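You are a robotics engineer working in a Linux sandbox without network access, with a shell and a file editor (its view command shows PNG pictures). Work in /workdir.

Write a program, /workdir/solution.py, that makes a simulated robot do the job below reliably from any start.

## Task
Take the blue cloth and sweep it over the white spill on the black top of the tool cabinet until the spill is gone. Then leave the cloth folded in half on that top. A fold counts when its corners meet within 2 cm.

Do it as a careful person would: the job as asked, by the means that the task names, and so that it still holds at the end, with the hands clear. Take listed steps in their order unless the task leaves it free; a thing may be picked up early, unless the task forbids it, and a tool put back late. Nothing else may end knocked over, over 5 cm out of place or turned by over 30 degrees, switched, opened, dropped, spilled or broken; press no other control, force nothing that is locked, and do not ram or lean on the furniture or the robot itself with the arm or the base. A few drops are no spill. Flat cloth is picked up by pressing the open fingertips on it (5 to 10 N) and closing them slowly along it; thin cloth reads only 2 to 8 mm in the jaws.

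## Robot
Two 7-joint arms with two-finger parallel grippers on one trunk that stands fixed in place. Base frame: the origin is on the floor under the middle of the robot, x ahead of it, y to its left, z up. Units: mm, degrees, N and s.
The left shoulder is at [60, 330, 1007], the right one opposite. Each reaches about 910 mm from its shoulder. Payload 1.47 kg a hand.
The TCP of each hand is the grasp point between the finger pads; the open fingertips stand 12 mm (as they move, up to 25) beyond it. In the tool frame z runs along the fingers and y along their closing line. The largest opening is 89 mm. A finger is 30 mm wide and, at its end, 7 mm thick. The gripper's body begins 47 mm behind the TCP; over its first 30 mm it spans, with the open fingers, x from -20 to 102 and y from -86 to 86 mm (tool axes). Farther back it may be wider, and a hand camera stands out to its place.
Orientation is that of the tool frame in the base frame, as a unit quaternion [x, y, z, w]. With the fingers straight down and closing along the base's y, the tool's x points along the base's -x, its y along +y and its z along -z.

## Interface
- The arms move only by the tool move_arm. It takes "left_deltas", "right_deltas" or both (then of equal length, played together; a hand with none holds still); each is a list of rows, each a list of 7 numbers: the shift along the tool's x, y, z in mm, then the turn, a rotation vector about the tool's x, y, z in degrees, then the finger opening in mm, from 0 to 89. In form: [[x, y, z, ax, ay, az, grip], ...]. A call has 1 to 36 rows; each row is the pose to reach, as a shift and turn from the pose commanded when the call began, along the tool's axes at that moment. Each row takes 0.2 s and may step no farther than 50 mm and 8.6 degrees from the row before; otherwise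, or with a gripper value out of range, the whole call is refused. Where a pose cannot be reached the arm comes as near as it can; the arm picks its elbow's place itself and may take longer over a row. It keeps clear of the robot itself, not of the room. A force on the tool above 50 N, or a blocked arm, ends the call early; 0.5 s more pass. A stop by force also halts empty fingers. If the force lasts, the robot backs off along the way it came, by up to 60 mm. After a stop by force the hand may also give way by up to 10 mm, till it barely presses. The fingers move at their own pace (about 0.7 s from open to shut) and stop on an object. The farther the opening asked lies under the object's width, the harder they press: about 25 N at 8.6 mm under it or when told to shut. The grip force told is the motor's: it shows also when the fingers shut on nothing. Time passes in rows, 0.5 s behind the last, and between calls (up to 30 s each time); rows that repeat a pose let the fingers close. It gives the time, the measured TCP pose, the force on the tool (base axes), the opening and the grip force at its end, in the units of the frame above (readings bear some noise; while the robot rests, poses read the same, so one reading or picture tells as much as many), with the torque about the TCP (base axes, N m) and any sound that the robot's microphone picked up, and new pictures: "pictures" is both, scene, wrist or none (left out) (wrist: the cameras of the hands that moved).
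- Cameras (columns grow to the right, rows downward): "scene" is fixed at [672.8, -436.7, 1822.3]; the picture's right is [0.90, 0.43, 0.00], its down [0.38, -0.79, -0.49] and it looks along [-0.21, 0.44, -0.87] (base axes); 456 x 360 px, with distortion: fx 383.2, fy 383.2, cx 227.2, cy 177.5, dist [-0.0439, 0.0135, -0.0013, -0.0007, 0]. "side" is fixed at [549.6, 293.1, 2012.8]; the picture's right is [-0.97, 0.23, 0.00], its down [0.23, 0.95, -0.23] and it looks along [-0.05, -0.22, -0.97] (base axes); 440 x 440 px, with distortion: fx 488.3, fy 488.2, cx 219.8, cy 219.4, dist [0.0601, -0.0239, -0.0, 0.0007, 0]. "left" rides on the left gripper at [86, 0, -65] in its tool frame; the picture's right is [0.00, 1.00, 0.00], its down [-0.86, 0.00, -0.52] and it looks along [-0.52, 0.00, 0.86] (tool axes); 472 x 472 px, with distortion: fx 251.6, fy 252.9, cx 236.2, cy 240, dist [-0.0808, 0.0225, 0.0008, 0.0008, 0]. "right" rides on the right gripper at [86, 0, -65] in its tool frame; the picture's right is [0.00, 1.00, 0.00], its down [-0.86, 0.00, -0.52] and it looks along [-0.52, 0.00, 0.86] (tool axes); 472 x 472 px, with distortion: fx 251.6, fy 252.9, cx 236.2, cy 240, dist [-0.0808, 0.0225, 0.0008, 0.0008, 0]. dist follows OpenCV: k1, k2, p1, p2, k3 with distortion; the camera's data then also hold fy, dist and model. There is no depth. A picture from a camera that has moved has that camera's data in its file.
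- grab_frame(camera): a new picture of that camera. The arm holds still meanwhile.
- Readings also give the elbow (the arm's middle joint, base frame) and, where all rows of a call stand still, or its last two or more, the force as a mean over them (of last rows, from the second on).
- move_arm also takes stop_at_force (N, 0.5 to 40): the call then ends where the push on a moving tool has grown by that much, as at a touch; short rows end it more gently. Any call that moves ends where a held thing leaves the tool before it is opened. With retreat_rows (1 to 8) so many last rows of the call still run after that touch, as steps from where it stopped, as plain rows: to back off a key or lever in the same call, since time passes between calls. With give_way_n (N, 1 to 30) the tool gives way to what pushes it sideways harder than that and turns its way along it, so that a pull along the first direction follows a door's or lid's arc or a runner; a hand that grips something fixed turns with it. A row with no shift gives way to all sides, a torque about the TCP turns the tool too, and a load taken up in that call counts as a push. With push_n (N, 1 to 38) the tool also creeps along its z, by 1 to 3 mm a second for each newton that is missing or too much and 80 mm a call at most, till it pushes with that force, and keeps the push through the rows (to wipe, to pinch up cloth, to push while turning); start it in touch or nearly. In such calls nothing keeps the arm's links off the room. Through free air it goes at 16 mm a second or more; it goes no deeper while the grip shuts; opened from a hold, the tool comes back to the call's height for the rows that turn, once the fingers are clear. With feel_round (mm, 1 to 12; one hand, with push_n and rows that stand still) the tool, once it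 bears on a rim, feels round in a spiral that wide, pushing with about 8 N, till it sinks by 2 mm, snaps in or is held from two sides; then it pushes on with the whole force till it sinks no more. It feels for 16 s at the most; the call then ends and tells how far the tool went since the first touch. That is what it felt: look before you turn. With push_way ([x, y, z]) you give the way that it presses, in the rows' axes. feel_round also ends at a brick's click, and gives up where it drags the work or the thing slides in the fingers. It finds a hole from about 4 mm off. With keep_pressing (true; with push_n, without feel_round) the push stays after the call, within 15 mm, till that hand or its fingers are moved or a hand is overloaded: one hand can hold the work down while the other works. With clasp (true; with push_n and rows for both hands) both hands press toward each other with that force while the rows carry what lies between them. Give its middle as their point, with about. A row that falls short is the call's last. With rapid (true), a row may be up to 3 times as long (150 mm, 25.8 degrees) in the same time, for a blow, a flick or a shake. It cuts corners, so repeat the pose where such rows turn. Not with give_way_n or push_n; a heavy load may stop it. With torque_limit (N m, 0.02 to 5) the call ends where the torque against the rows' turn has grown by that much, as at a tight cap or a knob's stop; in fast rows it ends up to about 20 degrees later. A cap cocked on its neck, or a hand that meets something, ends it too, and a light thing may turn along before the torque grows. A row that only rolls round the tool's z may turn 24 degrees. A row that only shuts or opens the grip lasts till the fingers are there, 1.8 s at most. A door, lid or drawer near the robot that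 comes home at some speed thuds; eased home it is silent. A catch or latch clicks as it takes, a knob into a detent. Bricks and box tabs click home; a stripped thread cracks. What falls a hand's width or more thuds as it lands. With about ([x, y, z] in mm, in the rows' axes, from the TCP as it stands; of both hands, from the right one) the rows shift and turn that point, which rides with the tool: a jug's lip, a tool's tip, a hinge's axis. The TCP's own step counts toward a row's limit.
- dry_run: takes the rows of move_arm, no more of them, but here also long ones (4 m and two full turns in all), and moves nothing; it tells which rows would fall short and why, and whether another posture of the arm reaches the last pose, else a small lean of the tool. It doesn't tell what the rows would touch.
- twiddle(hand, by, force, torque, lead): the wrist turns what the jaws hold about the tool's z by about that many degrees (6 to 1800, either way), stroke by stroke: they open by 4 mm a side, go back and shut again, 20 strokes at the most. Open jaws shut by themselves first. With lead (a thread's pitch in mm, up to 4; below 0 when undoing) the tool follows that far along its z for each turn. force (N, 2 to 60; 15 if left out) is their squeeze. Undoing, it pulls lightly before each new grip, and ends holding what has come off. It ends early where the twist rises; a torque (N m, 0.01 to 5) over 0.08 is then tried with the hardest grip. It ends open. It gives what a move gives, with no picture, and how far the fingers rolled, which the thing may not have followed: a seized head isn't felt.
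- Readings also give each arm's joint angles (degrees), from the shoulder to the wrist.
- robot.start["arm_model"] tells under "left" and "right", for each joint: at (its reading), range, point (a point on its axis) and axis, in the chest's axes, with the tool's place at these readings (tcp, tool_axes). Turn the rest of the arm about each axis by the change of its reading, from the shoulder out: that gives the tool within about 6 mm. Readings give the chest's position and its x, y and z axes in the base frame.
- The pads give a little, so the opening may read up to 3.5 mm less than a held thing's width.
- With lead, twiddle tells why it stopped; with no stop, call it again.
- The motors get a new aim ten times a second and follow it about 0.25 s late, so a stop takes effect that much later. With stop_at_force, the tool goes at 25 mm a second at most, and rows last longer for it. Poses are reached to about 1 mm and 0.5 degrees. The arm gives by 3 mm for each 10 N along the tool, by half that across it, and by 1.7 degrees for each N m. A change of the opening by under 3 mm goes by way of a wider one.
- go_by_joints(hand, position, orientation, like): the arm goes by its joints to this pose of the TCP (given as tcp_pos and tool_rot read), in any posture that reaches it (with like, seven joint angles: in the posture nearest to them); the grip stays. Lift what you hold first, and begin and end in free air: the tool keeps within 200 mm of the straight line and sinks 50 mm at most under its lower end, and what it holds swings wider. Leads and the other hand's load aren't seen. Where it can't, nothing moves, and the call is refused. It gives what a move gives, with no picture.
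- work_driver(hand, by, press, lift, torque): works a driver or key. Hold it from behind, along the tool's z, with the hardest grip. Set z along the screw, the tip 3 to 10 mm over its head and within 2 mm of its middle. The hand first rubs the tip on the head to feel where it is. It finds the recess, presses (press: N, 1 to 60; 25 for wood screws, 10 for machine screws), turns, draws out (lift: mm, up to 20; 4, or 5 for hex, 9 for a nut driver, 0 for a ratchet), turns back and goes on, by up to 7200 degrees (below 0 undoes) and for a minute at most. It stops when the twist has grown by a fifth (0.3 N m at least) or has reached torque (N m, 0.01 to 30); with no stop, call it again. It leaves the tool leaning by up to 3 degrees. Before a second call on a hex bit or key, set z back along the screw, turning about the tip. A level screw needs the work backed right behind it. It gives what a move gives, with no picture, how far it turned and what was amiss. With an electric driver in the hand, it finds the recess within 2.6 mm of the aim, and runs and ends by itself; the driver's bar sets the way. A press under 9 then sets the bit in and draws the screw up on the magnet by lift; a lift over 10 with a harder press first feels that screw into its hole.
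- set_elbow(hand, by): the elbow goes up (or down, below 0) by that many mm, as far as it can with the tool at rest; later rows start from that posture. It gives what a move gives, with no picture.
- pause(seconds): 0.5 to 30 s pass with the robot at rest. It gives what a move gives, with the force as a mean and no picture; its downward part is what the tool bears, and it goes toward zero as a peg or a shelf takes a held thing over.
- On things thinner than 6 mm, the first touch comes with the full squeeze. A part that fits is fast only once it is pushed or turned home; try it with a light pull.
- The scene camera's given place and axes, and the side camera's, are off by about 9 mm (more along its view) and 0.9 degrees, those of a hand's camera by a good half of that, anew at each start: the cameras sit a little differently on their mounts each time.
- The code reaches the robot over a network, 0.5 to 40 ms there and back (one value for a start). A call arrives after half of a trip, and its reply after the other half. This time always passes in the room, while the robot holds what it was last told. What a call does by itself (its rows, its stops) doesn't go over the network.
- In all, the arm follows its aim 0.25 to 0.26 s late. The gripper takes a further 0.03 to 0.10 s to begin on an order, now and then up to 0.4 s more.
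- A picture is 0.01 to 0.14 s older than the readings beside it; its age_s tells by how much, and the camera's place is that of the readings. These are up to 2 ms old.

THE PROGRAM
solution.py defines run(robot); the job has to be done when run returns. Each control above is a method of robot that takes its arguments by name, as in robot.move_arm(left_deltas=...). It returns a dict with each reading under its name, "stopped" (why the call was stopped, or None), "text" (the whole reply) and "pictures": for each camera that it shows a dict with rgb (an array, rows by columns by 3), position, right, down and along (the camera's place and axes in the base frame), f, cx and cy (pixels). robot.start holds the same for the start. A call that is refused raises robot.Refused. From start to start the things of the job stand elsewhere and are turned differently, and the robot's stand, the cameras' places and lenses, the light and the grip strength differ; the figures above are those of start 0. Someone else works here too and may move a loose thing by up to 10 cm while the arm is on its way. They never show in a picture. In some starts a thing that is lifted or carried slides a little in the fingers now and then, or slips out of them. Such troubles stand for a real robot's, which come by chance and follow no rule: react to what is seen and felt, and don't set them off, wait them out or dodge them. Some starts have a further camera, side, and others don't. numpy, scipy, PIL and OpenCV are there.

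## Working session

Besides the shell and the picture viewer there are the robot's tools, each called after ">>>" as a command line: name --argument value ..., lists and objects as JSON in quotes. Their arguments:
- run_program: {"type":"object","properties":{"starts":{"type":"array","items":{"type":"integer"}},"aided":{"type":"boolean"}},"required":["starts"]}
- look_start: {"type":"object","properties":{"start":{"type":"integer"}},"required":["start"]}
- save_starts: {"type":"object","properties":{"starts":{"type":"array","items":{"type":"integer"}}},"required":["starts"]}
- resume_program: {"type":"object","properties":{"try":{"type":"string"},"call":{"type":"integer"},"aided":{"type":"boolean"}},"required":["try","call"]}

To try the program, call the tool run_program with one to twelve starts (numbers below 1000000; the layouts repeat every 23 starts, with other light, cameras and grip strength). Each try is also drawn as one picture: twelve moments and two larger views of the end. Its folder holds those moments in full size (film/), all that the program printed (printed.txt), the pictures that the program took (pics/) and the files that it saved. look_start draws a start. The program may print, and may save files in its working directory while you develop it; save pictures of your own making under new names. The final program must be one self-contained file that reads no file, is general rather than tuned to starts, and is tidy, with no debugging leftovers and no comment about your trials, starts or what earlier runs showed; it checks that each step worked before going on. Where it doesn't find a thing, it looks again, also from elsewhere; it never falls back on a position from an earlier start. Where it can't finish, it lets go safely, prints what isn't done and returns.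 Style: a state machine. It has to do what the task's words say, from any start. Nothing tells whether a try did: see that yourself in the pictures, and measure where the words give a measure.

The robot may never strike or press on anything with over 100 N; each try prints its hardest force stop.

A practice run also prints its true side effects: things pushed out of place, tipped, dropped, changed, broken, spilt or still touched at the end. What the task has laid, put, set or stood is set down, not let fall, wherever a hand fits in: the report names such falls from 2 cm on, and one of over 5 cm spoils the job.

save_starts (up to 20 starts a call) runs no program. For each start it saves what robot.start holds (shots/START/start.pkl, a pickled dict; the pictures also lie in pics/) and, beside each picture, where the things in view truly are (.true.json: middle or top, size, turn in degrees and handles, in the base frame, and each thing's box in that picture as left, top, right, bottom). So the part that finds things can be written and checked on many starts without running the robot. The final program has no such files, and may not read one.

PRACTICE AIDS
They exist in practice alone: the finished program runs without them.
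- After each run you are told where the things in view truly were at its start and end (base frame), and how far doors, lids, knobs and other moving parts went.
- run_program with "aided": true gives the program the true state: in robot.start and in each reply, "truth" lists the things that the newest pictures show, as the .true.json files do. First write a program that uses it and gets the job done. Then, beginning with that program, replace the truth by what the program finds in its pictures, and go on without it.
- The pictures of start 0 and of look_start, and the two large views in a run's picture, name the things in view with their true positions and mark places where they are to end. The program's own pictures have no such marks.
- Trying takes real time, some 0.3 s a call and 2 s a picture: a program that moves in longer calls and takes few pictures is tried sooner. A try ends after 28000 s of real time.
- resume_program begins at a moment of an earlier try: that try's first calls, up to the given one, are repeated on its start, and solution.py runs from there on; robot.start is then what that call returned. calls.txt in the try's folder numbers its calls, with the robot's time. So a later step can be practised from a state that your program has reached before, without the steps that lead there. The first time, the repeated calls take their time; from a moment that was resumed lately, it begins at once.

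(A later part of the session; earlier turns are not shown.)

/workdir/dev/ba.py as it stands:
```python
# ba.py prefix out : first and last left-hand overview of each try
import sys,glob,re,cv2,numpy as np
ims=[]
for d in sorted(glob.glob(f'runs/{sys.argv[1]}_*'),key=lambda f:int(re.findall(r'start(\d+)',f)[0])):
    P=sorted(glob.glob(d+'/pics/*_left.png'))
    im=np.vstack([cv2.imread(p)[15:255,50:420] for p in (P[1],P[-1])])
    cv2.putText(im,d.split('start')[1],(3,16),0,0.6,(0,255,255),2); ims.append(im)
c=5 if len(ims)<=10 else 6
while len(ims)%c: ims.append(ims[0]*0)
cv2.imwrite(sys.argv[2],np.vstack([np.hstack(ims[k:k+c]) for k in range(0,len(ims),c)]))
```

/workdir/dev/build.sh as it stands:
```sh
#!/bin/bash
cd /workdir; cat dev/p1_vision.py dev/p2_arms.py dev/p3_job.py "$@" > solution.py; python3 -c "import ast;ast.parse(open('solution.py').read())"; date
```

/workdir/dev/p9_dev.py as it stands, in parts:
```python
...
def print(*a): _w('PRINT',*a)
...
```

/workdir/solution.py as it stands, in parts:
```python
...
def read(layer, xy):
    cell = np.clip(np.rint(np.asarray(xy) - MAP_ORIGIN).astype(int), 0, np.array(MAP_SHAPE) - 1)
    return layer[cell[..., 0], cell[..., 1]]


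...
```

```bash
cd /workdir && cp dev/final_v1.py solution.py; python3 dev/ls.py 017
```

```text
017_start16 ["PARAM ('slip', (2, 0.9, 'r'))"] fin gau sur tak wip sur ins fol let sur spr sur ins fol ins sur 
     PRINT FOLD: injected slip
    gaps [[-1, -1, -6], [-9, -2, -1]] [6.2, 9.3] ['258.1'] sides [213. 108. 206. 107.] area 24326 ang -1.3 [116, 105, 108, 115] spill est ['4.84'] PRINT Done: 
017_start31 ["PARAM ('move', 'inspect', [((20, 40), 60), ((0, -20), 70)])"] fin gau sur tak wip sur ins smo ins smo ins fol ins sur 
     PRINT shifted
    gaps [[0, 7, 13], [8, 1, -16]] [14.8, 17.9] ['195.4'] sides [207. 107. 195. 104.] area 22162 ang -1.3 [86, 115, 132, 95] spill est ['9.24'] PRINT Done: 
017_start32 ["PARAM ('miss', (-35, 0))"] fin gau sur tak wip sur ins fol ins sur 
    gaps [[-2, 0, 10], [3, 0, 10]] [10.2, 10.4] ['135.3'] sides [206. 108. 201. 105.] area 22435 ang -2.4 [103, 110, 108, 103] spill est ['9.39'] PRINT Done: 
017_start33 ["PARAM ('miss', (28, 0))"] fin gau sur tak wip sur ins fol let sur ins fol ins sur 
     PRINT FOLD: stopped in row 7 (right hand): the held thing left the tool; the commanded pose is now the measured one
    gaps [[1, 1, 11], [6, 2, 10]] [11.1, 11.8] ['173.6'] sides [209. 113. 198. 110.] area 23040 ang 3.5 [103, 107, 113, 98] spill est ['8.06'] PRINT Done: 
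017_start34 ["PARAM ('miss', (-24, 0))"] fin gau sur tak wip sur ins fol ins sur 
    gaps [[0, 0, 10], [3, 1, 11]] [10.0, 11.4] ['143.8'] sides [208. 109. 199. 107.] area 22598 ang -0.3 [96, 106, 112, 112] spill est ['3.36'] PRINT Done: 
017_start35 ["PARAM ('slip', (2, 1, 'l'))"] fin gau sur tak wip sur ins fol let sur smo ins smo ins smo ins spr sur ins fol ins sur 
     PRINT FOLD: injected slip
    gaps [[-7, 2, -4], [-4, 1, -4]] [8.3, 5.7] ['285.8'] sides [212. 108. 203. 109.] area 23928 ang 2.2 [104, 103, 109, 118] spill est ['2.72'] PRINT Done: 
017_start36 ["PARAM ('slip', (2, 0.5, 'r'))"] fin gau sur tak wip sur ins fol let sur ins fol ins sur 
     PRINT FOLD: injected slip
    gaps [[0, -2, 10], [1, 1, 11]] [10.2, 11.1] ['191.2'] sides [210. 109. 198. 106.] area 22463 ang 3.1 [98, 103, 107, 103] spill est ['5.66'] PRINT Done: 
017_start37 ["PARAM ('slip', (1, 0.4, 'lr'), (3, 0.75, 'l'))"] fin gau sur tak wip let sur pla sur ins fol let sur smo ins smo ins smo ins spr sur ins fol ins sur 
     PRINT WIPE: injected slip
     PRINT FOLD: injected slip
    gaps [[-5, 3, -5], [-1, 1, -6]] [7.7, 6.2] ['308.9'] sides [213. 106. 203. 107.] area 23484 ang 0.8 [109, 104, 112, 90] spill est ['6.07'] PRINT Done: 
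```

```bash
cd /workdir && awk '/^> fold/{f=1} f' runs/017_start33/log.txt | sed 's/z [0-9.]* top.*\] corners/corners/; s/stopped in row.*\[\[/STOP [[/' | sed -n '8,24p' | cut -c1-200; echo ...;  grep -n 'short\|sight' -A0 runs/017_start33/log.txt | tail -2; tail -24 runs/017_start33/log.txt | head -8 | cut -c1-200; echo; tail -22 runs/017_start32/log.txt | head -6 | cut -c1-200
```

```text
  [50] t=89.6 l=[474, 1, 1015] Fz=-0.9 w=34.3 r=[479, -123, 1015] Fz=-0.8 w=34.7   [[465, 43, 963], [472, -165, 963], [681, -154, 963], [665, 53, 964]] 967.0 1.0
  [51] t=92.1 l=[474, 1, 988] Fz=2.0 w=34.3 r=[478, -121, 988] Fz=2.4 w=34.7 STOP [[465, 43, 963], [472, -164, 963], [681, -154, 963], [665, 53, 964]] 967.0 1.0
  [52] t=93.2 l=[476, 1, 987] Fz=5.8 w=34.8 r=[478, -122, 987] Fz=5.3 w=34.7   [[465, 43, 963], [472, -164, 963], [681, -154, 963], [665, 53, 964]] 967.0 1.0
  [53] t=95.9 l=[476, 1, 988] Fz=1.2 w=5.5 r=[479, -120, 988] Fz=1.3 w=4.9 STOP [[461, 33, 976], [460, -155, 963], [666, -162, 963], [663, 45, 964]] 976.0 0.96
PRINT FOLD: stopped in row 7 (right hand): the held thing left the tool; the commanded pose is now the measured one
> let_go
  [54] t=98.7 l=[476, 1, 988] Fz=0.9 w=36.5 r=[479, -121, 988] Fz=1.2 w=36.4   [[467, 38, 967], [471, -158, 963], [668, -161, 963], [662, 46, 964]] 980.0 0.95
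  [55] t=99.6 l=[475, 0, 1007] Fz=0.0 w=36.5 r=[478, -120, 1008] Fz=-0.2 w=36.4   [[455, 42, 964], [459, -165, 963], [668, -161, 963], [662, 46, 964]] 967.0 1.0
  [56] t=101.3 l=[436, 29, 1108] Fz=1.3 w=36.5 r=[434, -142, 1107] Fz=1.1 w=36.4   [[455, 42, 964], [459, -165, 963], [668, -161, 963], [662, 46, 964]] 967.0 1.0
  [57] t=103.2 l=[331, 212, 1260] Fz=-0.3 w=36.5 r=[328, -211, 1262] Fz=-0.8 w=36.4   [[455, 42, 964], [459, -165, 963], [668, -161, 963], [662, 46, 964]] 967.0 1.0
  [58] t=109.1 l=[330, 210, 1262] Fz=-0.8 w=36.5 go_by_joints [49.4, -23.4, -15.6, 87.8, -6.5, 114.7, -147.9]   [[455, 42, 964], [459, -165, 963], [668, -161, 963], [662, 46, 964]] 967.0 1.0
  [59] t=115.0 r=[330, -210, 1262] Fz=0.2 w=36.4 go_by_joints [59.5, -24.7, -21.3, 87.6, -9.5, 115.3, -144.2]   [[455, 42, 964], [459, -165, 963], [668, -161, 963], [662, 46, 964]] 967.0 1.0
  -> None
> survey
  [60] t=116.5 l=[421, 191, 1321] Fz=0.4 w=0.1 r=[422, -110, 1320] Fz=-0.6 w=0.0   [[455, 42, 964], [459, -165, 963], [668, -161, 963], [662, 46, 964]] 967.0 1.0
  [61] pic left
  [62] pic right
...
--
113:> sight_corners
> sight_corners
  [81] pic left
  [82] pic right
  -> {'left': array([548.75,  42.25]), 'right': array([ 549.66666667, -167.33333333])}
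  [83] t=151.3 l=[648, 3, 1000] Fz=0.9 w=4.1 r=[651, -119, 1003] Fz=0.4 w=3.5   [[641, 39, 977], [639, -156, 981], [679, -163, 963], [674, 44, 964]] 986.0 0.52
  [84] t=152.8 l=[663, 2, 1001] Fz=-0.3 w=30.0 r=[666, -120, 1003] Fz=-0.1 w=30.0   [[676, 44, 975], [685, -162, 973], [679, -164, 963], [675, 43, 964]] 976.0 0.52
  [85] t=154.2 l=[668, 3, 1041] Fz=-0.6 w=30.0 r=[670, -120, 1042] Fz=0.2 w=30.0   [[676, 44, 975], [685, -162, 973], [679, -164, 963], [675, 43, 964]] 976.0 0.52
> inspect

  [59] pic right
  -> {'left': array([511.2,  55.8]), 'right': array([ 495.2, -150.8])}
  [60] t=112.7 l=[546, 11, 1000] Fz=-1.0 w=3.9 r=[537, -111, 1001] Fz=-0.7 w=5.3   [[550, 51, 973], [535, -152, 973], [598, -156, 963], [614, 50, 964]] 986.0 0.53
  [61] t=114.2 l=[560, 10, 1001] Fz=0.0 w=30.0 r=[552, -112, 1002] Fz=-0.8 w=30.6   [[567, 53, 995], [552, -154, 994], [598, -156, 963], [614, 50, 964]] 996.0 0.53
  [62] t=115.6 l=[566, 9, 1041] Fz=-0.6 w=30.0 r=[557, -112, 1042] Fz=-0.9 w=30.6   [[612, 50, 974], [601, -156, 973], [598, -156, 963], [614, 50, 964]] 975.0 0.53
> inspect
```

```bash
cd /workdir && bash dev/build.sh && awk 'length>120' solution.py; wc -l solution.py; python3 - <<'E'
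import ast,re,collections
s=open('/workdir/solution.py').read(); t=ast.parse(s)
words=collections.Counter(re.findall(r'\w+',s))
names=[n.name for n in ast.walk(t) if isinstance(n,(ast.FunctionDef,ast.ClassDef))]+[n.id for n in ast.walk(t) if isinstance(n,ast.Name) and isinstance(n.ctx,ast.Store)]+[n.attr for n in ast.walk(t) if isinstance(n,ast.Attribute) and isinstance(n.ctx,ast.Store)]+[a.name for n in ast.walk(t) if isinstance(n,ast.ImportFrom) for a in n.names]
print('once:',sorted({n for n in names if words[n]<2}))
for f in ast.walk(t):
    if isinstance(f,ast.FunctionDef):
        st={n.id for n in ast.walk(f) if isinstance(n,ast.Name) and isinstance(n.ctx,ast.Store)}|{a.arg for a in f.args.args}
        ld={n.id for n in ast.walk(f) if isinstance(n,ast.Name) and isinstance(n.ctx,ast.Load)}
        if st-ld-{'_','self'}: print(f.name,st-ld)
print(re.findall(r'open\(|pickle|truth|DEV',s))
E
sed -n '/^class State/,/# -* looking/p' solution.py | sed -n '1,22p;108,185p'
```

```text
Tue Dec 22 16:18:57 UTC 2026
1036 solution.py
once: ['gauge', 'inspect', 'line_up', 'smooth', 'survey']
['open(', 'open(', 'open(']
class State(Enum):
    FIND = auto()       # find the top and the cloth
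    GAUGE = auto()      # feel the top's height and set the hand cameras
    SURVEY = auto()     # look at the whole top and decide what is next
    TAKE = auto()       # pinch the cloth for wiping
    WIPE = auto()       # sweep it over the spill and lay it out again
    PLACE = auto()      # slide it to where there is room to fold it
    INSPECT = auto()    # look at it closely: is it flat, folded or neither?
    FOLD = auto()       # carry the near corners over to the far ones
    SMOOTH = auto()     # draw two corners of a rumpled cloth apart
    LINE_UP = auto()    # slide it until a whole edge of it can be taken
    SPREAD = auto()     # lift it by that edge and lay it out flat
    END = auto()


class Job:
    VISITS = {State.FIND: 8, State.GAUGE: 8, State.SURVEY: 40, State.TAKE: 8, State.WIPE: 8, State.PLACE: 14,
              State.INSPECT: 40, State.FOLD: 8, State.SMOOTH: 21, State.LINE_UP: 10, State.SPREAD: 6}
    OUTLOOKS = [(430, 40, 22), (400, -70, 22), (400, 110, 22), (390, 40, 8)]    # x, y and forward lean

    def __init__(self, robot):
        self.robot = robot
        self.approach(hand, hold, 0, WIPE_GRIP)
        self.touch({hand: pose(hold, self.z, 0, WIPE_GRIP)})
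        self.check_cloth(hand, 20)
        self.pinch([hand])
        self.wiping = hand, way, hold - self.cloth.centre
        return State.WIPE

    def wipe(self):
        hand, way, off_centre = self.wiping
        start = self.arms.pose(hand)
        rest = self.folding_spot() + off_centre
        if self.room.for_hand(hand, rest, 0) < 0:
            rest = start[:2]
        self.wiped = True
        self.carry({hand: [pose(xy, start[2], 0, 0) for xy in (*way, rest)]}, push_n=PRESS)
        self.arms.nudge([hand], grip=WIPE_GRIP + 10, least_rows=8, push_n=PRESS)
        self.withdraw([hand])
        return State.SURVEY

    def place(self):
        self.slide(self.cloth.corners.mean(axis=0), self.folding_spot(), -self.cloth.angle)
        return State.SURVEY

    def inspect(self):
        self.face_edge()
        above = abreast(self.cloth.corners.mean(axis=0), self.z + 170, FORWARD, 160, lean=FOLD_LEAN)
        self.arms.move(through(above), least_rows=4)
        self.cloth = Scene([self.view(hand) for hand in HANDS], self.z, self.top).cloth()
        self.folded = self.corner_gap() < CORNER_GAP
        if self.folded:
            return State.SURVEY
        if not self.lies_open() or (not self.lies_flat() and self.visits[State.SPREAD] < 4):
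            return self.remedy()
        return State.FOLD if self.lies_handy(4) else State.SURVEY

    def fold(self):
        length = self.cloth.sides[1::2].min()
        start, ahead, apart = self.take_edge(NEAR, BITE)
        arc = [abreast(start + along * length * ahead, self.z + up * length, ahead, apart,
                       lean=FOLD_LEAN * along / FOLD_ARC[-1][0]) for along, up in FOLD_ARC]
        self.way_down = arc[::-1] + [abreast(start + 10 * ahead, self.z + LAY_HEIGHT, ahead, apart)]
        self.carry(through(*arc))

        far = self.sight_corners(ahead, *self.cloth.ends(FAR), 45)
        middle, ahead, _ = span(far["left"], far["right"])
        end = middle - EDGE_LEAD * ahead
        landing = through(abreast(end - 4 * ahead, self.z + LAY_HEIGHT + 15, ahead, apart, lean=FOLD_LEAN),
                          abreast(end, self.z + LAY_HEIGHT, ahead, apart, lean=FOLD_LEAN))
        self.carry(landing, least_rows=2)

        # A crease that lies short of the middle shows that the edge would fall short by twice as much.
        crease = self.sight_corners(-ahead, *(far[hand] - self.size / 2 * ahead for hand in HANDS), 35)
        short = {hand: 2 * (far[hand] - crease[hand]) @ ahead - self.size for hand in HANDS}
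        if max(short.values()) > 9:
            self.carry({hand: [changed(target, np.clip(short[hand] - 2, 0, 25) * ahead) for target in landing[hand]]
                        for hand in HANDS}, least_rows=2)
        self.release_edge(HANDS, ahead)
        return State.INSPECT

    def smooth(self):
        spot = self.folding_spot()

        def stretch(pull):
            holds, goals = pull
            return sum((goals[hand] - holds[hand])[:2] @ unit(goals[hand][:2] - spot) for hand in HANDS)

        pulls = [self.room.pull(self.cloth, side, self.size, spot) for side in (NEAR, FAR)]
        if not any(pulls):
            return State.PLACE
        holds, goals = max(filter(None, pulls), key=stretch)
        self.face_edge()
        self.arms.move({hand: [changed(hold, rise=130), changed(hold, rise=HOVER)] for hand, hold in holds.items()})
        self.check_cloth("left", 25)
        self.drag(holds, goals)
        return State.INSPECT

    def line_up(self):
        side = self.cloth.sound_side(self.size)
```

```bash
cd /workdir && cp solution.py dev/final_v2.py && python3 -c "
print([(n,n%23) for n in [46000,92001,138002,230005,276006,345007,414010,483011,552014,690015,805016,920019]])"
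```

```text
[(46000, 0), (92001, 1), (138002, 2), (230005, 5), (276006, 6), (345007, 7), (414010, 10), (483011, 11), (552014, 14), (690015, 15), (805016, 16), (920019, 19)]
```

>>> run_program --starts '[46000,92001,138002,230005,276006,345007,414010,483011,552014,690015,805016,920019]'

```text
start 46000: the program ran to its end; ended at 128 s after 70 calls; force stops 0; side effects: none; picture: runs/018_start46000/film.png
truly, at the start (base frame, mm): blue wiping cloth middle [542.0, -67.0, 963.0], its own corners [[437.0, 42.0, 963.0], [432.0, -165.0, 963.0], [641.0, -172.0, 963.0], [646.0, 35.0, 964.0]], 100% lying open; tool cabinet top top [600.0, 120.0, 960.0], turned -90.0 degrees; spray bottle trigger middle [707.0, -66.0, 1185.0], turned to -0.0 degrees (shut 0.0, open 20.0); red ink pad middle [484.0, 350.0, 967.0], turned -90.0 degrees; top tool cabinet drawer middle [501.0, 120.0, 872.0], slid to 0.0 (shut 0.0, open 375.0); ink pad lid middle [557.0, 350.0, 974.0], turned to 170.0 degrees (shut 0.0, open 170.0); spray bottle middle [720.0, -100.0, 1095.0], turned -70.0 degrees; felt cleaning block middle [725.0, 140.0, 986.0], turned -90.0 degrees
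truly, at the end (base frame, mm): blue wiping cloth middle [560.0, -29.0, 966.0], its own corners [[606.0, 79.0, 973.0], [614.0, -127.0, 976.0], [611.0, -130.0, 963.0], [608.0, 77.0, 964.0]], 53% lying open; tool cabinet top top [600.0, 120.0, 960.0], turned -90.0 degrees; spray bottle trigger middle [707.0, -66.0, 1185.0], turned to -0.0 degrees (shut 0.0, open 20.0); red ink pad middle [484.0, 350.0, 967.0], turned -90.0 degrees; spray bottle middle [720.0, -100.0, 1095.0], turned -70.0 degrees; ink pad lid middle [557.0, 350.0, 974.0], turned to 170.0 degrees (shut 0.0, open 170.0)
truly, parts that move: spray bottle trigger turns from 0 (shut) to 20 (open) degrees: -0 at the start, -0 to -0 on the way, -0 at the end; top tool cabinet drawer slides from 0 (shut) to 375 (open) mm: 0 at the start, 0 to 0 on the way, 0 at the end; ink pad lid turns from 0 (shut) to 170 (open) degrees: 170 at the start, 170 to 170 on the way, 170 at the end
Done: the spill is gone and the cloth lies folded in half.

start 92001: the program ran to its end; ended at 130 s after 70 calls; force stops 0; side effects: none; picture: runs/018_start92001/film.png
truly, at the start (base frame, mm): blue wiping cloth middle [592.0, -17.0, 963.0], its own corners [[487.0, 92.0, 963.0], [482.0, -116.0, 963.0], [691.0, -122.0, 963.0], [696.0, 85.0, 964.0]], 100% lying open; tool cabinet top top [650.0, 170.0, 960.0], turned -90.0 degrees; red ink pad middle [534.0, 400.0, 967.0], turned -90.0 degrees; top tool cabinet drawer middle [551.0, 170.0, 872.0], slid to 0.0 (shut 0.0, open 375.0); ink pad lid middle [607.0, 400.0, 974.0], turned to 170.0 degrees (shut 0.0, open 170.0); spray bottle trigger middle [757.0, -16.0, 1185.0], turned to -0.0 degrees (shut 0.0, open 20.0); second tool cabinet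 drawer middle [551.0, 170.0, 779.0], slid to 0.0 (shut 0.0, open 375.0); spray bottle middle [770.0, -50.0, 1095.0], turned -70.0 degrees
truly, at the end (base frame, mm): blue wiping cloth middle [615.0, -3.0, 966.0], its own corners [[660.0, 106.0, 976.0], [671.0, -100.0, 975.0], [667.0, -103.0, 963.0], [660.0, 104.0, 964.0]], 53% lying open; tool cabinet top top [650.0, 170.0, 960.0], turned -90.0 degrees; spray bottle trigger middle [757.0, -16.0, 1185.0], turned to -0.0 degrees (shut 0.0, open 20.0); red ink pad middle [534.0, 400.0, 967.0], turned -90.0 degrees; spray bottle middle [770.0, -50.0, 1095.0], turned -70.0 degrees; ink pad lid middle [607.0, 400.0, 974.0], turned to 170.0 degrees (shut 0.0, open 170.0)
truly, parts that move: top tool cabinet drawer slides from 0 (shut) to 375 (open) mm: 0 at the start, 0 to 0 on the way, 0 at the end; ink pad lid turns from 0 (shut) to 170 (open) degrees: 170 at the start, 170 to 170 on the way, 170 at the end; spray bottle trigger turns from 0 (shut) to 20 (open) degrees: -0 at the start, -0 to -0 on the way, -0 at the end; second tool cabinet drawer slides from 0 (shut) to 375 (open) mm: 0 at the start, 0 to 0 on the way, 0 at the end; third tool cabinet drawer slides from 0 (shut) to 375 (open) mm: 0 at the start, 0 to 0 on the way, 0 at the end; fourth tool cabinet drawer slides from 0 (shut) to 375 (open) mm: 0 at the start, 0 to 0 on the way, 0 at the end
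Done: the spill is gone and the cloth lies folded in half.

start 138002: the program ran to its end; ended at 126 s after 70 calls; force stops 0; side effects: none; picture: runs/018_start138002/film.png
truly, at the start (base frame, mm): blue wiping cloth middle [592.0, -67.0, 963.0], its own corners [[487.0, 42.0, 963.0], [482.0, -165.0, 963.0], [691.0, -172.0, 963.0], [696.0, 35.0, 964.0]], 100% lying open; tool cabinet top top [650.0, 120.0, 960.0], turned -90.0 degrees; red ink pad middle [534.0, 350.0, 967.0], turned -90.0 degrees; top tool cabinet drawer middle [551.0, 120.0, 872.0], slid to 0.0 (shut 0.0, open 375.0); ink pad lid middle [607.0, 350.0, 974.0], turned to 170.0 degrees (shut 0.0, open 170.0); spray bottle trigger middle [757.0, -66.0, 1185.0], turned to -0.0 degrees (shut 0.0, open 20.0)
truly, at the end (base frame, mm): blue wiping cloth middle [613.0, -38.0, 966.0], its own corners [[663.0, 66.0, 973.0], [661.0, -140.0, 975.0], [660.0, -141.0, 963.0], [663.0, 67.0, 964.0]], 52% lying open; tool cabinet top top [650.0, 120.0, 960.0], turned -90.0 degrees; spray bottle trigger middle [757.0, -66.0, 1185.0], turned to -0.0 degrees (shut 0.0, open 20.0); red ink pad middle [534.0, 350.0, 967.0], turned -90.0 degrees; ink pad lid middle [607.0, 350.0, 974.0], turned to 170.0 degrees (shut 0.0, open 170.0); spray bottle middle [770.0, -100.0, 1095.0], turned -70.0 degrees
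truly, parts that move: top tool cabinet drawer slides from 0 (shut) to 375 (open) mm: 0 at the start, 0 to 0 on the way, 0 at the end; ink pad lid turns from 0 (shut) to 170 (open) degrees: 170 at the start, 170 to 170 on the way, 170 at the end; spray bottle trigger turns from 0 (shut) to 20 (open) degrees: -0 at the start, -0 to -0 on the way, -0 at the end; second tool cabinet drawer slides from 0 (shut) to 375 (open) mm: 0 at the start, 0 to 0 on the way, 0 at the end; third tool cabinet drawer slides from 0 (shut) to 375 (open) mm: 0 at the start, 0 to 0 on the way, 0 at the end; fourth tool cabinet drawer slides from 0 (shut) to 375 (open) mm: 0 at the start, 0 to 0 on the way, 0 at the end
Done: the spill is gone and the cloth lies folded in half.

start 230005: the program ran to its end; ended at 120 s after 70 calls; force stops 0; side effects: none; picture: runs/018_start230005/film.png
truly, at the start (base frame, mm): blue wiping cloth middle [592.0, -67.0, 963.0], its own corners [[487.0, 42.0, 963.0], [482.0, -166.0, 963.0], [691.0, -172.0, 963.0], [696.0, 35.0, 964.0]], 100% lying open; tool cabinet top top [650.0, 120.0, 960.0], turned -90.0 degrees; spray bottle trigger middle [757.0, -66.0, 1185.0], turned to -0.0 degrees (shut 0.0, open 20.0); spray bottle middle [770.0, -100.0, 1095.0], turned -70.0 degrees; red ink pad middle [534.0, 350.0, 967.0], turned -90.0 degrees
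truly, at the end (base frame, mm): blue wiping cloth middle [609.0, -16.0, 966.0], its own corners [[657.0, 90.0, 973.0], [663.0, -115.0, 975.0], [657.0, -119.0, 963.0], [657.0, 88.0, 964.0]], 52% lying open; tool cabinet top top [650.0, 120.0, 960.0], turned -90.0 degrees; spray bottle trigger middle [757.0, -66.0, 1185.0], turned to -0.0 degrees (shut 0.0, open 20.0); red ink pad middle [534.0, 350.0, 967.0], turned -90.0 degrees; ink pad lid middle [607.0, 350.0, 974.0], turned to 170.0 degrees (shut 0.0, open 170.0); spray bottle middle [770.0, -100.0, 1095.0], turned -70.0 degrees
truly, parts that move: spray bottle trigger turns from 0 (shut) to 20 (open) degrees: -0 at the start, -0 to -0 on the way, -0 at the end; ink pad lid turns from 0 (shut) to 170 (open) degrees: 170 at the start, 170 to 170 on the way, 170 at the end; top tool cabinet drawer slides from 0 (shut) to 375 (open) mm: 0 at the start, 0 to 0 on the way, 0 at the end; second tool cabinet drawer slides from 0 (shut) to 375 (open) mm: 0 at the start, 0 to 0 on the way, 0 at the end; third tool cabinet drawer slides from 0 (shut) to 375 (open) mm: 0 at the start, 0 to 0 on the way, 0 at the end
Done: the spill is gone and the cloth lies folded in half.

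start 276006: the program ran to its end; ended at 130 s after 70 calls; force stops 0; side effects: none; picture: runs/018_start276006/film.png
truly, at the start (base frame, mm): blue wiping cloth middle [542.0, -117.0, 963.0], its own corners [[437.0, -8.0, 963.0], [432.0, -215.0, 963.0], [641.0, -222.0, 963.0], [646.0, -15.0, 964.0]], 100% lying open; tool cabinet top top [600.0, 70.0, 960.0], turned -90.0 degrees; red ink pad middle [484.0, 300.0, 967.0], turned -90.0 degrees; top tool cabinet drawer middle [501.0, 70.0, 872.0], slid to 0.0 (shut 0.0, open 375.0); ink pad lid middle [557.0, 300.0, 974.0], turned to 170.0 degrees (shut 0.0, open 170.0); spray bottle trigger middle [707.0, -116.0, 1185.0], turned to -0.0 degrees (shut 0.0, open 20.0); spray bottle middle [720.0, -150.0, 1095.0], turned -70.0 degrees; felt cleaning block middle [680.0, 273.0, 986.0], turned -90.0 degrees; second tool cabinet drawer middle [501.0, 70.0, 779.0], slid to 0.0 (shut 0.0, open 375.0)
truly, at the end (base frame, mm): blue wiping cloth middle [562.0, -77.0, 966.0], its own corners [[607.0, 29.0, 973.0], [615.0, -175.0, 975.0], [613.0, -178.0, 963.0], [609.0, 29.0, 964.0]], 53% lying open; tool cabinet top top [600.0, 70.0, 960.0], turned -90.0 degrees; spray bottle trigger middle [707.0, -116.0, 1185.0], turned to -0.0 degrees (shut 0.0, open 20.0); red ink pad middle [484.0, 300.0, 967.0], turned -90.0 degrees; ink pad lid middle [557.0, 300.0, 974.0], turned to 170.0 degrees (shut 0.0, open 170.0); spray bottle middle [720.0, -150.0, 1095.0], turned -70.0 degrees; felt cleaning block middle [680.0, 273.0, 986.0], turned -90.0 degrees
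truly, parts that move: top tool cabinet drawer slides from 0 (shut) to 375 (open) mm: 0 at the start, 0 to 0 on the way, 0 at the end; ink pad lid turns from 0 (shut) to 170 (open) degrees: 170 at the start, 170 to 170 on the way, 170 at the end; spray bottle trigger turns from 0 (shut) to 20 (open) degrees: -0 at the start, -0 to -0 on the way, -0 at the end; second tool cabinet drawer slides from 0 (shut) to 375 (open) mm: 0 at the start, 0 to 0 on the way, 0 at the end; third tool cabinet drawer slides from 0 (shut) to 375 (open) mm: 0 at the start, 0 to 0 on the way, 0 at the end
Done: the spill is gone and the cloth lies folded in half.

start 345007: the program ran to its end; ended at 124 s after 70 calls; force stops 0; side effects: none; picture: runs/018_start345007/film.png
truly, at the start (base frame, mm): blue wiping cloth middle [592.0, -67.0, 963.0], its own corners [[487.0, 42.0, 963.0], [482.0, -165.0, 963.0], [691.0, -172.0, 963.0], [696.0, 35.0, 964.0]], 100% lying open; tool cabinet top top [650.0, 120.0, 960.0], turned -90.0 degrees; red ink pad middle [534.0, 350.0, 967.0], turned -90.0 degrees; ink pad lid middle [607.0, 350.0, 974.0], turned to 170.0 degrees (shut 0.0, open 170.0); top tool cabinet drawer middle [551.0, 120.0, 872.0], slid to 0.0 (shut 0.0, open 375.0); spray bottle trigger middle [757.0, -66.0, 1185.0], turned to -0.0 degrees (shut 0.0, open 20.0); spray bottle middle [770.0, -100.0, 1095.0], turned -70.0 degrees; felt cleaning block middle [730.0, 219.0, 986.0], turned -90.0 degrees
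truly, at the end (base frame, mm): blue wiping cloth middle [614.0, -37.0, 966.0], its own corners [[659.0, 70.0, 975.0], [668.0, -136.0, 976.0], [665.0, -138.0, 963.0], [661.0, 69.0, 964.0]], 53% lying open; tool cabinet top top [650.0, 120.0, 960.0], turned -90.0 degrees; spray bottle trigger middle [757.0, -66.0, 1185.0], turned to -0.0 degrees (shut 0.0, open 20.0); red ink pad middle [534.0, 350.0, 967.0], turned -90.0 degrees; ink pad lid middle [607.0, 350.0, 974.0], turned to 170.0 degrees (shut 0.0, open 170.0); spray bottle middle [770.0, -100.0, 1095.0], turned -70.0 degrees
truly, parts that move: ink pad lid turns from 0 (shut) to 170 (open) degrees: 170 at the start, 170 to 170 on the way, 170 at the end; top tool cabinet drawer slides from 0 (shut) to 375 (open) mm: 0 at the start, 0 to 0 on the way, 0 at the end; spray bottle trigger turns from 0 (shut) to 20 (open) degrees: -0 at the start, -0 to -0 on the way, -0 at the end; second tool cabinet drawer slides from 0 (shut) to 375 (open) mm: 0 at the start, 0 to 0 on the way, 0 at the end; third tool cabinet drawer slides from 0 (shut) to 375 (open) mm: 0 at the start, 0 to 0 on the way, 0 at the end
Done: the spill is gone and the cloth lies folded in half.

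start 414010: the program ran to its end; ended at 129 s after 70 calls; force stops 0; side effects: none; picture: runs/018_start414010/film.png
truly, at the start (base frame, mm): blue wiping cloth middle [592.0, -67.0, 963.0], its own corners [[487.0, 42.0, 963.0], [482.0, -166.0, 963.0], [691.0, -172.0, 963.0], [696.0, 35.0, 964.0]], 100% lying open; tool cabinet top top [650.0, 120.0, 960.0], turned -90.0 degrees; top tool cabinet drawer middle [551.0, 120.0, 872.0], slid to 0.0 (shut 0.0, open 375.0); red ink pad middle [534.0, 350.0, 967.0], turned -90.0 degrees; ink pad lid middle [607.0, 350.0, 974.0], turned to 170.0 degrees (shut 0.0, open 170.0); spray bottle trigger middle [757.0, -66.0, 1185.0], turned to -0.0 degrees (shut 0.0, open 20.0); second tool cabinet drawer middle [551.0, 120.0, 779.0], slid to 0.0 (shut 0.0, open 375.0)
truly, at the end (base frame, mm): blue wiping cloth middle [611.0, -43.0, 966.0], its own corners [[656.0, 63.0, 975.0], [664.0, -143.0, 975.0], [663.0, -142.0, 963.0], [656.0, 65.0, 964.0]], 53% lying open; tool cabinet top top [650.0, 120.0, 960.0], turned -90.0 degrees; spray bottle trigger middle [757.0, -66.0, 1185.0], turned to -0.0 degrees (shut 0.0, open 20.0); red ink pad middle [534.0, 350.0, 967.0], turned -90.0 degrees; ink pad lid middle [607.0, 350.0, 974.0], turned to 170.0 degrees (shut 0.0, open 170.0); spray bottle middle [770.0, -100.0, 1095.0], turned -70.0 degrees
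truly, parts that move: top tool cabinet drawer slides from 0 (shut) to 375 (open) mm: 0 at the start, 0 to 0 on the way, 0 at the end; ink pad lid turns from 0 (shut) to 170 (open) degrees: 170 at the start, 170 to 170 on the way, 170 at the end; spray bottle trigger turns from 0 (shut) to 20 (open) degrees: -0 at the start, -0 to -0 on the way, -0 at the end; second tool cabinet drawer slides from 0 (shut) to 375 (open) mm: 0 at the start, 0 to 0 on the way, 0 at the end; third tool cabinet drawer slides from 0 (shut) to 375 (open) mm: 0 at the start, 0 to 0 on the way, 0 at the end; fourth tool cabinet drawer slides from 0 (shut) to 375 (open) mm: 0 at the start, 0 to 0 on the way, 0 at the end
Done: the spill is gone and the cloth lies folded in half.

start 483011: the program ran to its end; ended at 134 s after 70 calls; force stops 0; side effects: none; picture: runs/018_start483011/film.png
truly, at the start (base frame, mm): blue wiping cloth middle [592.0, -67.0, 963.0], its own corners [[487.0, 42.0, 963.0], [482.0, -165.0, 963.0], [691.0, -172.0, 963.0], [696.0, 35.0, 964.0]], 100% lying open; tool cabinet top top [650.0, 120.0, 960.0], turned -90.0 degrees; red ink pad middle [534.0, 350.0, 967.0], turned -90.0 degrees; top tool cabinet drawer middle [551.0, 120.0, 872.0], slid to 0.0 (shut 0.0, open 375.0); spray bottle trigger middle [757.0, -66.0, 1185.0], turned to -0.0 degrees (shut 0.0, open 20.0); ink pad lid middle [607.0, 350.0, 974.0], turned to 170.0 degrees (shut 0.0, open 170.0); spray bottle middle [770.0, -100.0, 1095.0], turned -70.0 degrees
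truly, at the end (base frame, mm): blue wiping cloth middle [616.0, -54.0, 966.0], its own corners [[661.0, 53.0, 973.0], [671.0, -153.0, 975.0], [670.0, -154.0, 963.0], [661.0, 53.0, 964.0]], 53% lying open; tool cabinet top top [650.0, 120.0, 960.0], turned -90.0 degrees; spray bottle trigger middle [757.0, -66.0, 1185.0], turned to -0.0 degrees (shut 0.0, open 20.0); red ink pad middle [534.0, 350.0, 967.0], turned -90.0 degrees; ink pad lid middle [607.0, 350.0, 974.0], turned to 170.0 degrees (shut 0.0, open 170.0); spray bottle middle [770.0, -100.0, 1095.0], turned -70.0 degrees
truly, parts that move: top tool cabinet drawer slides from 0 (shut) to 375 (open) mm: 0 at the start, 0 to 0 on the way, 0 at the end; spray bottle trigger turns from 0 (shut) to 20 (open) degrees: -0 at the start, -0 to -0 on the way, -0 at the end; ink pad lid turns from 0 (shut) to 170 (open) degrees: 170 at the start, 170 to 170 on the way, 170 at the end; second tool cabinet drawer slides from 0 (shut) to 375 (open) mm: 0 at the start, 0 to 0 on the way, 0 at the end; third tool cabinet drawer slides from 0 (shut) to 375 (open) mm: 0 at the start, 0 to 0 on the way, 0 at the end; fourth tool cabinet drawer slides from 0 (shut) to 375 (open) mm: 0 at the start, 0 to 0 on the way, 0 at the end
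Done: the spill is gone and the cloth lies folded in half.

start 552014: the program ran to its end; ended at 125 s after 70 calls; force stops 0; side effects: none; picture: runs/018_start552014/film.png
truly, at the start (base frame, mm): blue wiping cloth middle [592.0, -67.0, 963.0], its own corners [[487.0, 42.0, 963.0], [482.0, -166.0, 963.0], [691.0, -172.0, 963.0], [696.0, 35.0, 964.0]], 100% lying open; tool cabinet top top [650.0, 120.0, 960.0], turned -90.0 degrees; red ink pad middle [534.0, 350.0, 967.0], turned -90.0 degrees; top tool cabinet drawer middle [551.0, 120.0, 872.0], slid to 0.0 (shut 0.0, open 375.0); ink pad lid middle [607.0, 350.0, 974.0], turned to 170.0 degrees (shut 0.0, open 170.0); spray bottle trigger middle [757.0, -66.0, 1185.0], turned to -0.0 degrees (shut 0.0, open 20.0)
truly, at the end (base frame, mm): blue wiping cloth middle [611.0, -41.0, 966.0], its own corners [[659.0, 65.0, 973.0], [664.0, -139.0, 976.0], [660.0, -144.0, 963.0], [660.0, 63.0, 964.0]], 53% lying open; tool cabinet top top [650.0, 120.0, 960.0], turned -90.0 degrees; spray bottle trigger middle [757.0, -66.0, 1185.0], turned to -0.0 degrees (shut 0.0, open 20.0); red ink pad middle [534.0, 350.0, 967.0], turned -90.0 degrees; ink pad lid middle [607.0, 350.0, 974.0], turned to 170.0 degrees (shut 0.0, open 170.0); spray bottle middle [770.0, -100.0, 1095.0], turned -70.0 degrees
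truly, parts that move: top tool cabinet drawer slides from 0 (shut) to 375 (open) mm: 0 at the start, 0 to 0 on the way, 0 at the end; ink pad lid turns from 0 (shut) to 170 (open) degrees: 170 at the start, 170 to 170 on the way, 170 at the end; spray bottle trigger turns from 0 (shut) to 20 (open) degrees: -0 at the start, -0 to -0 on the way, -0 at the end; second tool cabinet drawer slides from 0 (shut) to 375 (open) mm: 0 at the start, 0 to 0 on the way, 0 at the end; third tool cabinet drawer slides from 0 (shut) to 375 (open) mm: 0 at the start, 0 to 0 on the way, 0 at the end; fourth tool cabinet drawer slides from 0 (shut) to 375 (open) mm: 0 at the start, 0 to 0 on the way, 0 at the end
Done: the spill is gone and the cloth lies folded in half.

start 690015: the program ran to its end; ended at 124 s after 70 calls; force stops 0; side effects: none; picture: runs/018_start690015/film.png
truly, at the start (base frame, mm): blue wiping cloth middle [542.0, -67.0, 963.0], its own corners [[437.0, 42.0, 963.0], [432.0, -165.0, 963.0], [641.0, -172.0, 963.0], [646.0, 35.0, 964.0]], 100% lying open; tool cabinet top top [600.0, 120.0, 960.0], turned -90.0 degrees; top tool cabinet drawer middle [501.0, 120.0, 872.0], slid to 0.0 (shut 0.0, open 375.0); red ink pad middle [484.0, 350.0, 967.0], turned -90.0 degrees; ink pad lid middle [557.0, 350.0, 974.0], turned to 170.0 degrees (shut 0.0, open 170.0); spray bottle trigger middle [707.0, -66.0, 1185.0], turned to -0.0 degrees (shut 0.0, open 20.0); felt cleaning block middle [680.0, 196.0, 986.0], turned -90.0 degrees; spray bottle middle [720.0, -100.0, 1095.0], turned -70.0 degrees; second tool cabinet drawer middle [501.0, 120.0, 779.0], slid to 0.0 (shut 0.0, open 375.0)
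truly, at the end (base frame, mm): blue wiping cloth middle [556.0, -42.0, 966.0], its own corners [[609.0, 59.0, 972.0], [602.0, -145.0, 974.0], [603.0, -145.0, 963.0], [609.0, 62.0, 964.0]], 53% lying open; tool cabinet top top [600.0, 120.0, 960.0], turned -90.0 degrees; spray bottle trigger middle [707.0, -66.0, 1185.0], turned to -0.0 degrees (shut 0.0, open 20.0); red ink pad middle [484.0, 350.0, 967.0], turned -90.0 degrees; spray bottle middle [720.0, -100.0, 1095.0], turned -70.0 degrees; ink pad lid middle [557.0, 350.0, 974.0], turned to 170.0 degrees (shut 0.0, open 170.0); felt cleaning block middle [680.0, 196.0, 986.0], turned -90.0 degrees
truly, parts that move: top tool cabinet drawer slides from 0 (shut) to 375 (open) mm: 0 at the start, 0 to 0 on the way, 0 at the end; ink pad lid turns from 0 (shut) to 170 (open) degrees: 170 at the start, 170 to 170 on the way, 170 at the end; spray bottle trigger turns from 0 (shut) to 20 (open) degrees: -0 at the start, -0 to -0 on the way, -0 at the end; second tool cabinet drawer slides from 0 (shut) to 375 (open) mm: 0 at the start, 0 to 0 on the way, 0 at the end
Done: the spill is gone and the cloth lies folded in half.

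start 805016: the program ran to its end; ended at 129 s after 70 calls; force stops 0; side effects: none; picture: runs/018_start805016/film.png
truly, at the start (base frame, mm): blue wiping cloth middle [592.0, -67.0, 963.0], its own corners [[487.0, 42.0, 963.0], [482.0, -166.0, 963.0], [691.0, -172.0, 963.0], [696.0, 35.0, 964.0]], 100% lying open; tool cabinet top top [650.0, 120.0, 960.0], turned -90.0 degrees; red ink pad middle [534.0, 350.0, 967.0], turned -90.0 degrees; top tool cabinet drawer middle [551.0, 120.0, 872.0], slid to 0.0 (shut 0.0, open 375.0); ink pad lid middle [607.0, 350.0, 974.0], turned to 170.0 degrees (shut 0.0, open 170.0); spray bottle trigger middle [757.0, -66.0, 1185.0], turned to -0.0 degrees (shut 0.0, open 20.0); spray bottle middle [770.0, -100.0, 1095.0], turned -70.0 degrees; felt cleaning block middle [730.0, 250.0, 986.0], turned -90.0 degrees; second tool cabinet drawer middle [551.0, 120.0, 779.0], slid to 0.0 (shut 0.0, open 375.0)
truly, at the end (base frame, mm): blue wiping cloth middle [613.0, -45.0, 966.0], its own corners [[658.0, 61.0, 975.0], [666.0, -145.0, 975.0], [665.0, -145.0, 963.0], [658.0, 62.0, 964.0]], 52% lying open; tool cabinet top top [650.0, 120.0, 960.0], turned -90.0 degrees; spray bottle trigger middle [757.0, -66.0, 1185.0], turned to -0.0 degrees (shut 0.0, open 20.0); red ink pad middle [534.0, 350.0, 967.0], turned -90.0 degrees; ink pad lid middle [607.0, 350.0, 974.0], turned to 170.0 degrees (shut 0.0, open 170.0); spray bottle middle [770.0, -100.0, 1095.0], turned -70.0 degrees
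truly, parts that move: top tool cabinet drawer slides from 0 (shut) to 375 (open) mm: 0 at the start, 0 to 0 on the way, 0 at the end; ink pad lid turns from 0 (shut) to 170 (open) degrees: 170 at the start, 170 to 170 on the way, 170 at the end; spray bottle trigger turns from 0 (shut) to 20 (open) degrees: -0 at the start, -0 to -0 on the way, -0 at the end; second tool cabinet drawer slides from 0 (shut) to 375 (open) mm: 0 at the start, 0 to 0 on the way, 0 at the end; third tool cabinet drawer slides from 0 (shut) to 375 (open) mm: 0 at the start, 0 to 0 on the way, 0 at the end; fourth tool cabinet drawer slides from 0 (shut) to 375 (open) mm: 0 at the start, 0 to 0 on the way, 0 at the end
Done: the spill is gone and the cloth lies folded in half.

start 920019: the program ran to its end; ended at 141 s after 71 calls; force stops 0; side effects: none; picture: runs/018_start920019/film.png
truly, at the start (base frame, mm): blue wiping cloth middle [592.0, -67.0, 963.0], its own corners [[487.0, 42.0, 963.0], [482.0, -165.0, 963.0], [691.0, -172.0, 963.0], [696.0, 35.0, 964.0]], 100% lying open; tool cabinet top top [650.0, 120.0, 960.0], turned -90.0 degrees; red ink pad middle [534.0, 350.0, 967.0], turned -90.0 degrees; ink pad lid middle [607.0, 350.0, 974.0], turned to 170.0 degrees (shut 0.0, open 170.0); top tool cabinet drawer middle [551.0, 120.0, 872.0], slid to 0.0 (shut 0.0, open 375.0); spray bottle trigger middle [757.0, -66.0, 1185.0], turned to -0.0 degrees (shut 0.0, open 20.0); spray bottle middle [770.0, -100.0, 1095.0], turned -70.0 degrees
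truly, at the end (base frame, mm): blue wiping cloth middle [615.0, -45.0, 966.0], its own corners [[659.0, 62.0, 972.0], [672.0, -142.0, 976.0], [669.0, -144.0, 963.0], [658.0, 63.0, 964.0]], 52% lying open; tool cabinet top top [650.0, 120.0, 960.0], turned -90.0 degrees; spray bottle trigger middle [757.0, -66.0, 1185.0], turned to -0.0 degrees (shut 0.0, open 20.0); red ink pad middle [534.0, 350.0, 967.0], turned -90.0 degrees; ink pad lid middle [607.0, 350.0, 974.0], turned to 170.0 degrees (shut 0.0, open 170.0); spray bottle middle [770.0, -100.0, 1095.0], turned -70.0 degrees
truly, parts that move: ink pad lid turns from 0 (shut) to 170 (open) degrees: 170 at the start, 170 to 170 on the way, 170 at the end; top tool cabinet drawer slides from 0 (shut) to 375 (open) mm: 0 at the start, 0 to 0 on the way, 0 at the end; spray bottle trigger turns from 0 (shut) to 20 (open) degrees: -0 at the start, -0 to -0 on the way, -0 at the end; second tool cabinet drawer slides from 0 (shut) to 375 (open) mm: 0 at the start, 0 to 0 on the way, 0 at the end; third tool cabinet drawer slides from 0 (shut) to 375 (open) mm: 0 at the start, 0 to 0 on the way, 0 at the end; fourth tool cabinet drawer slides from 0 (shut) to 375 (open) mm: 0 at the start, 0 to 0 on the way, 0 at the end
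Done: the spill is gone and the cloth lies folded in half.
```

```bash
cd /workdir && python3 dev/ba.py 018 /tmp/ba018.png
```

```text
(no output)
```

View /tmp/ba018.png

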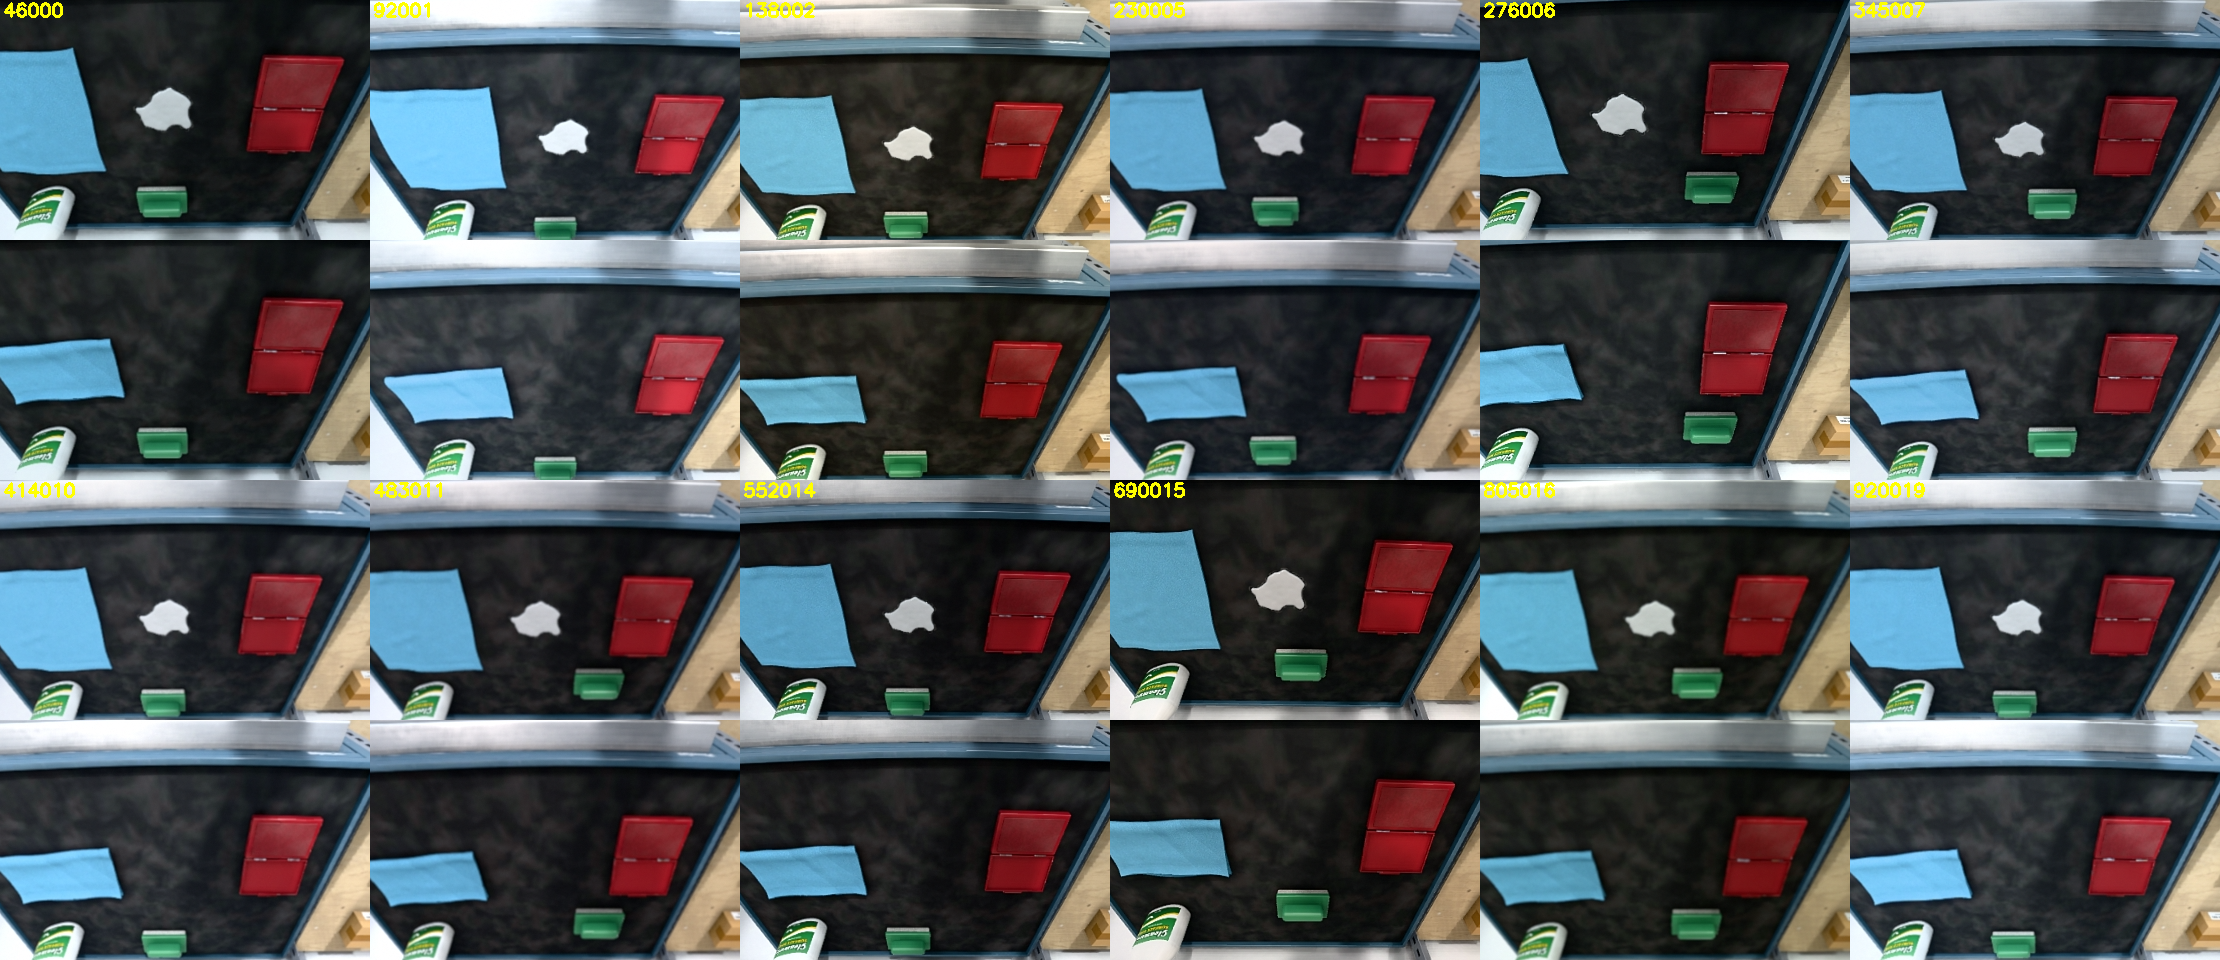

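```bash
cd /workdir && cmp solution.py runs/018_start46000/solution.py && echo same; cat runs/018_*/printed.txt | sort | uniq -c
```

```text
same
     12 Done: the spill is gone and the cloth lies folded in half.
```

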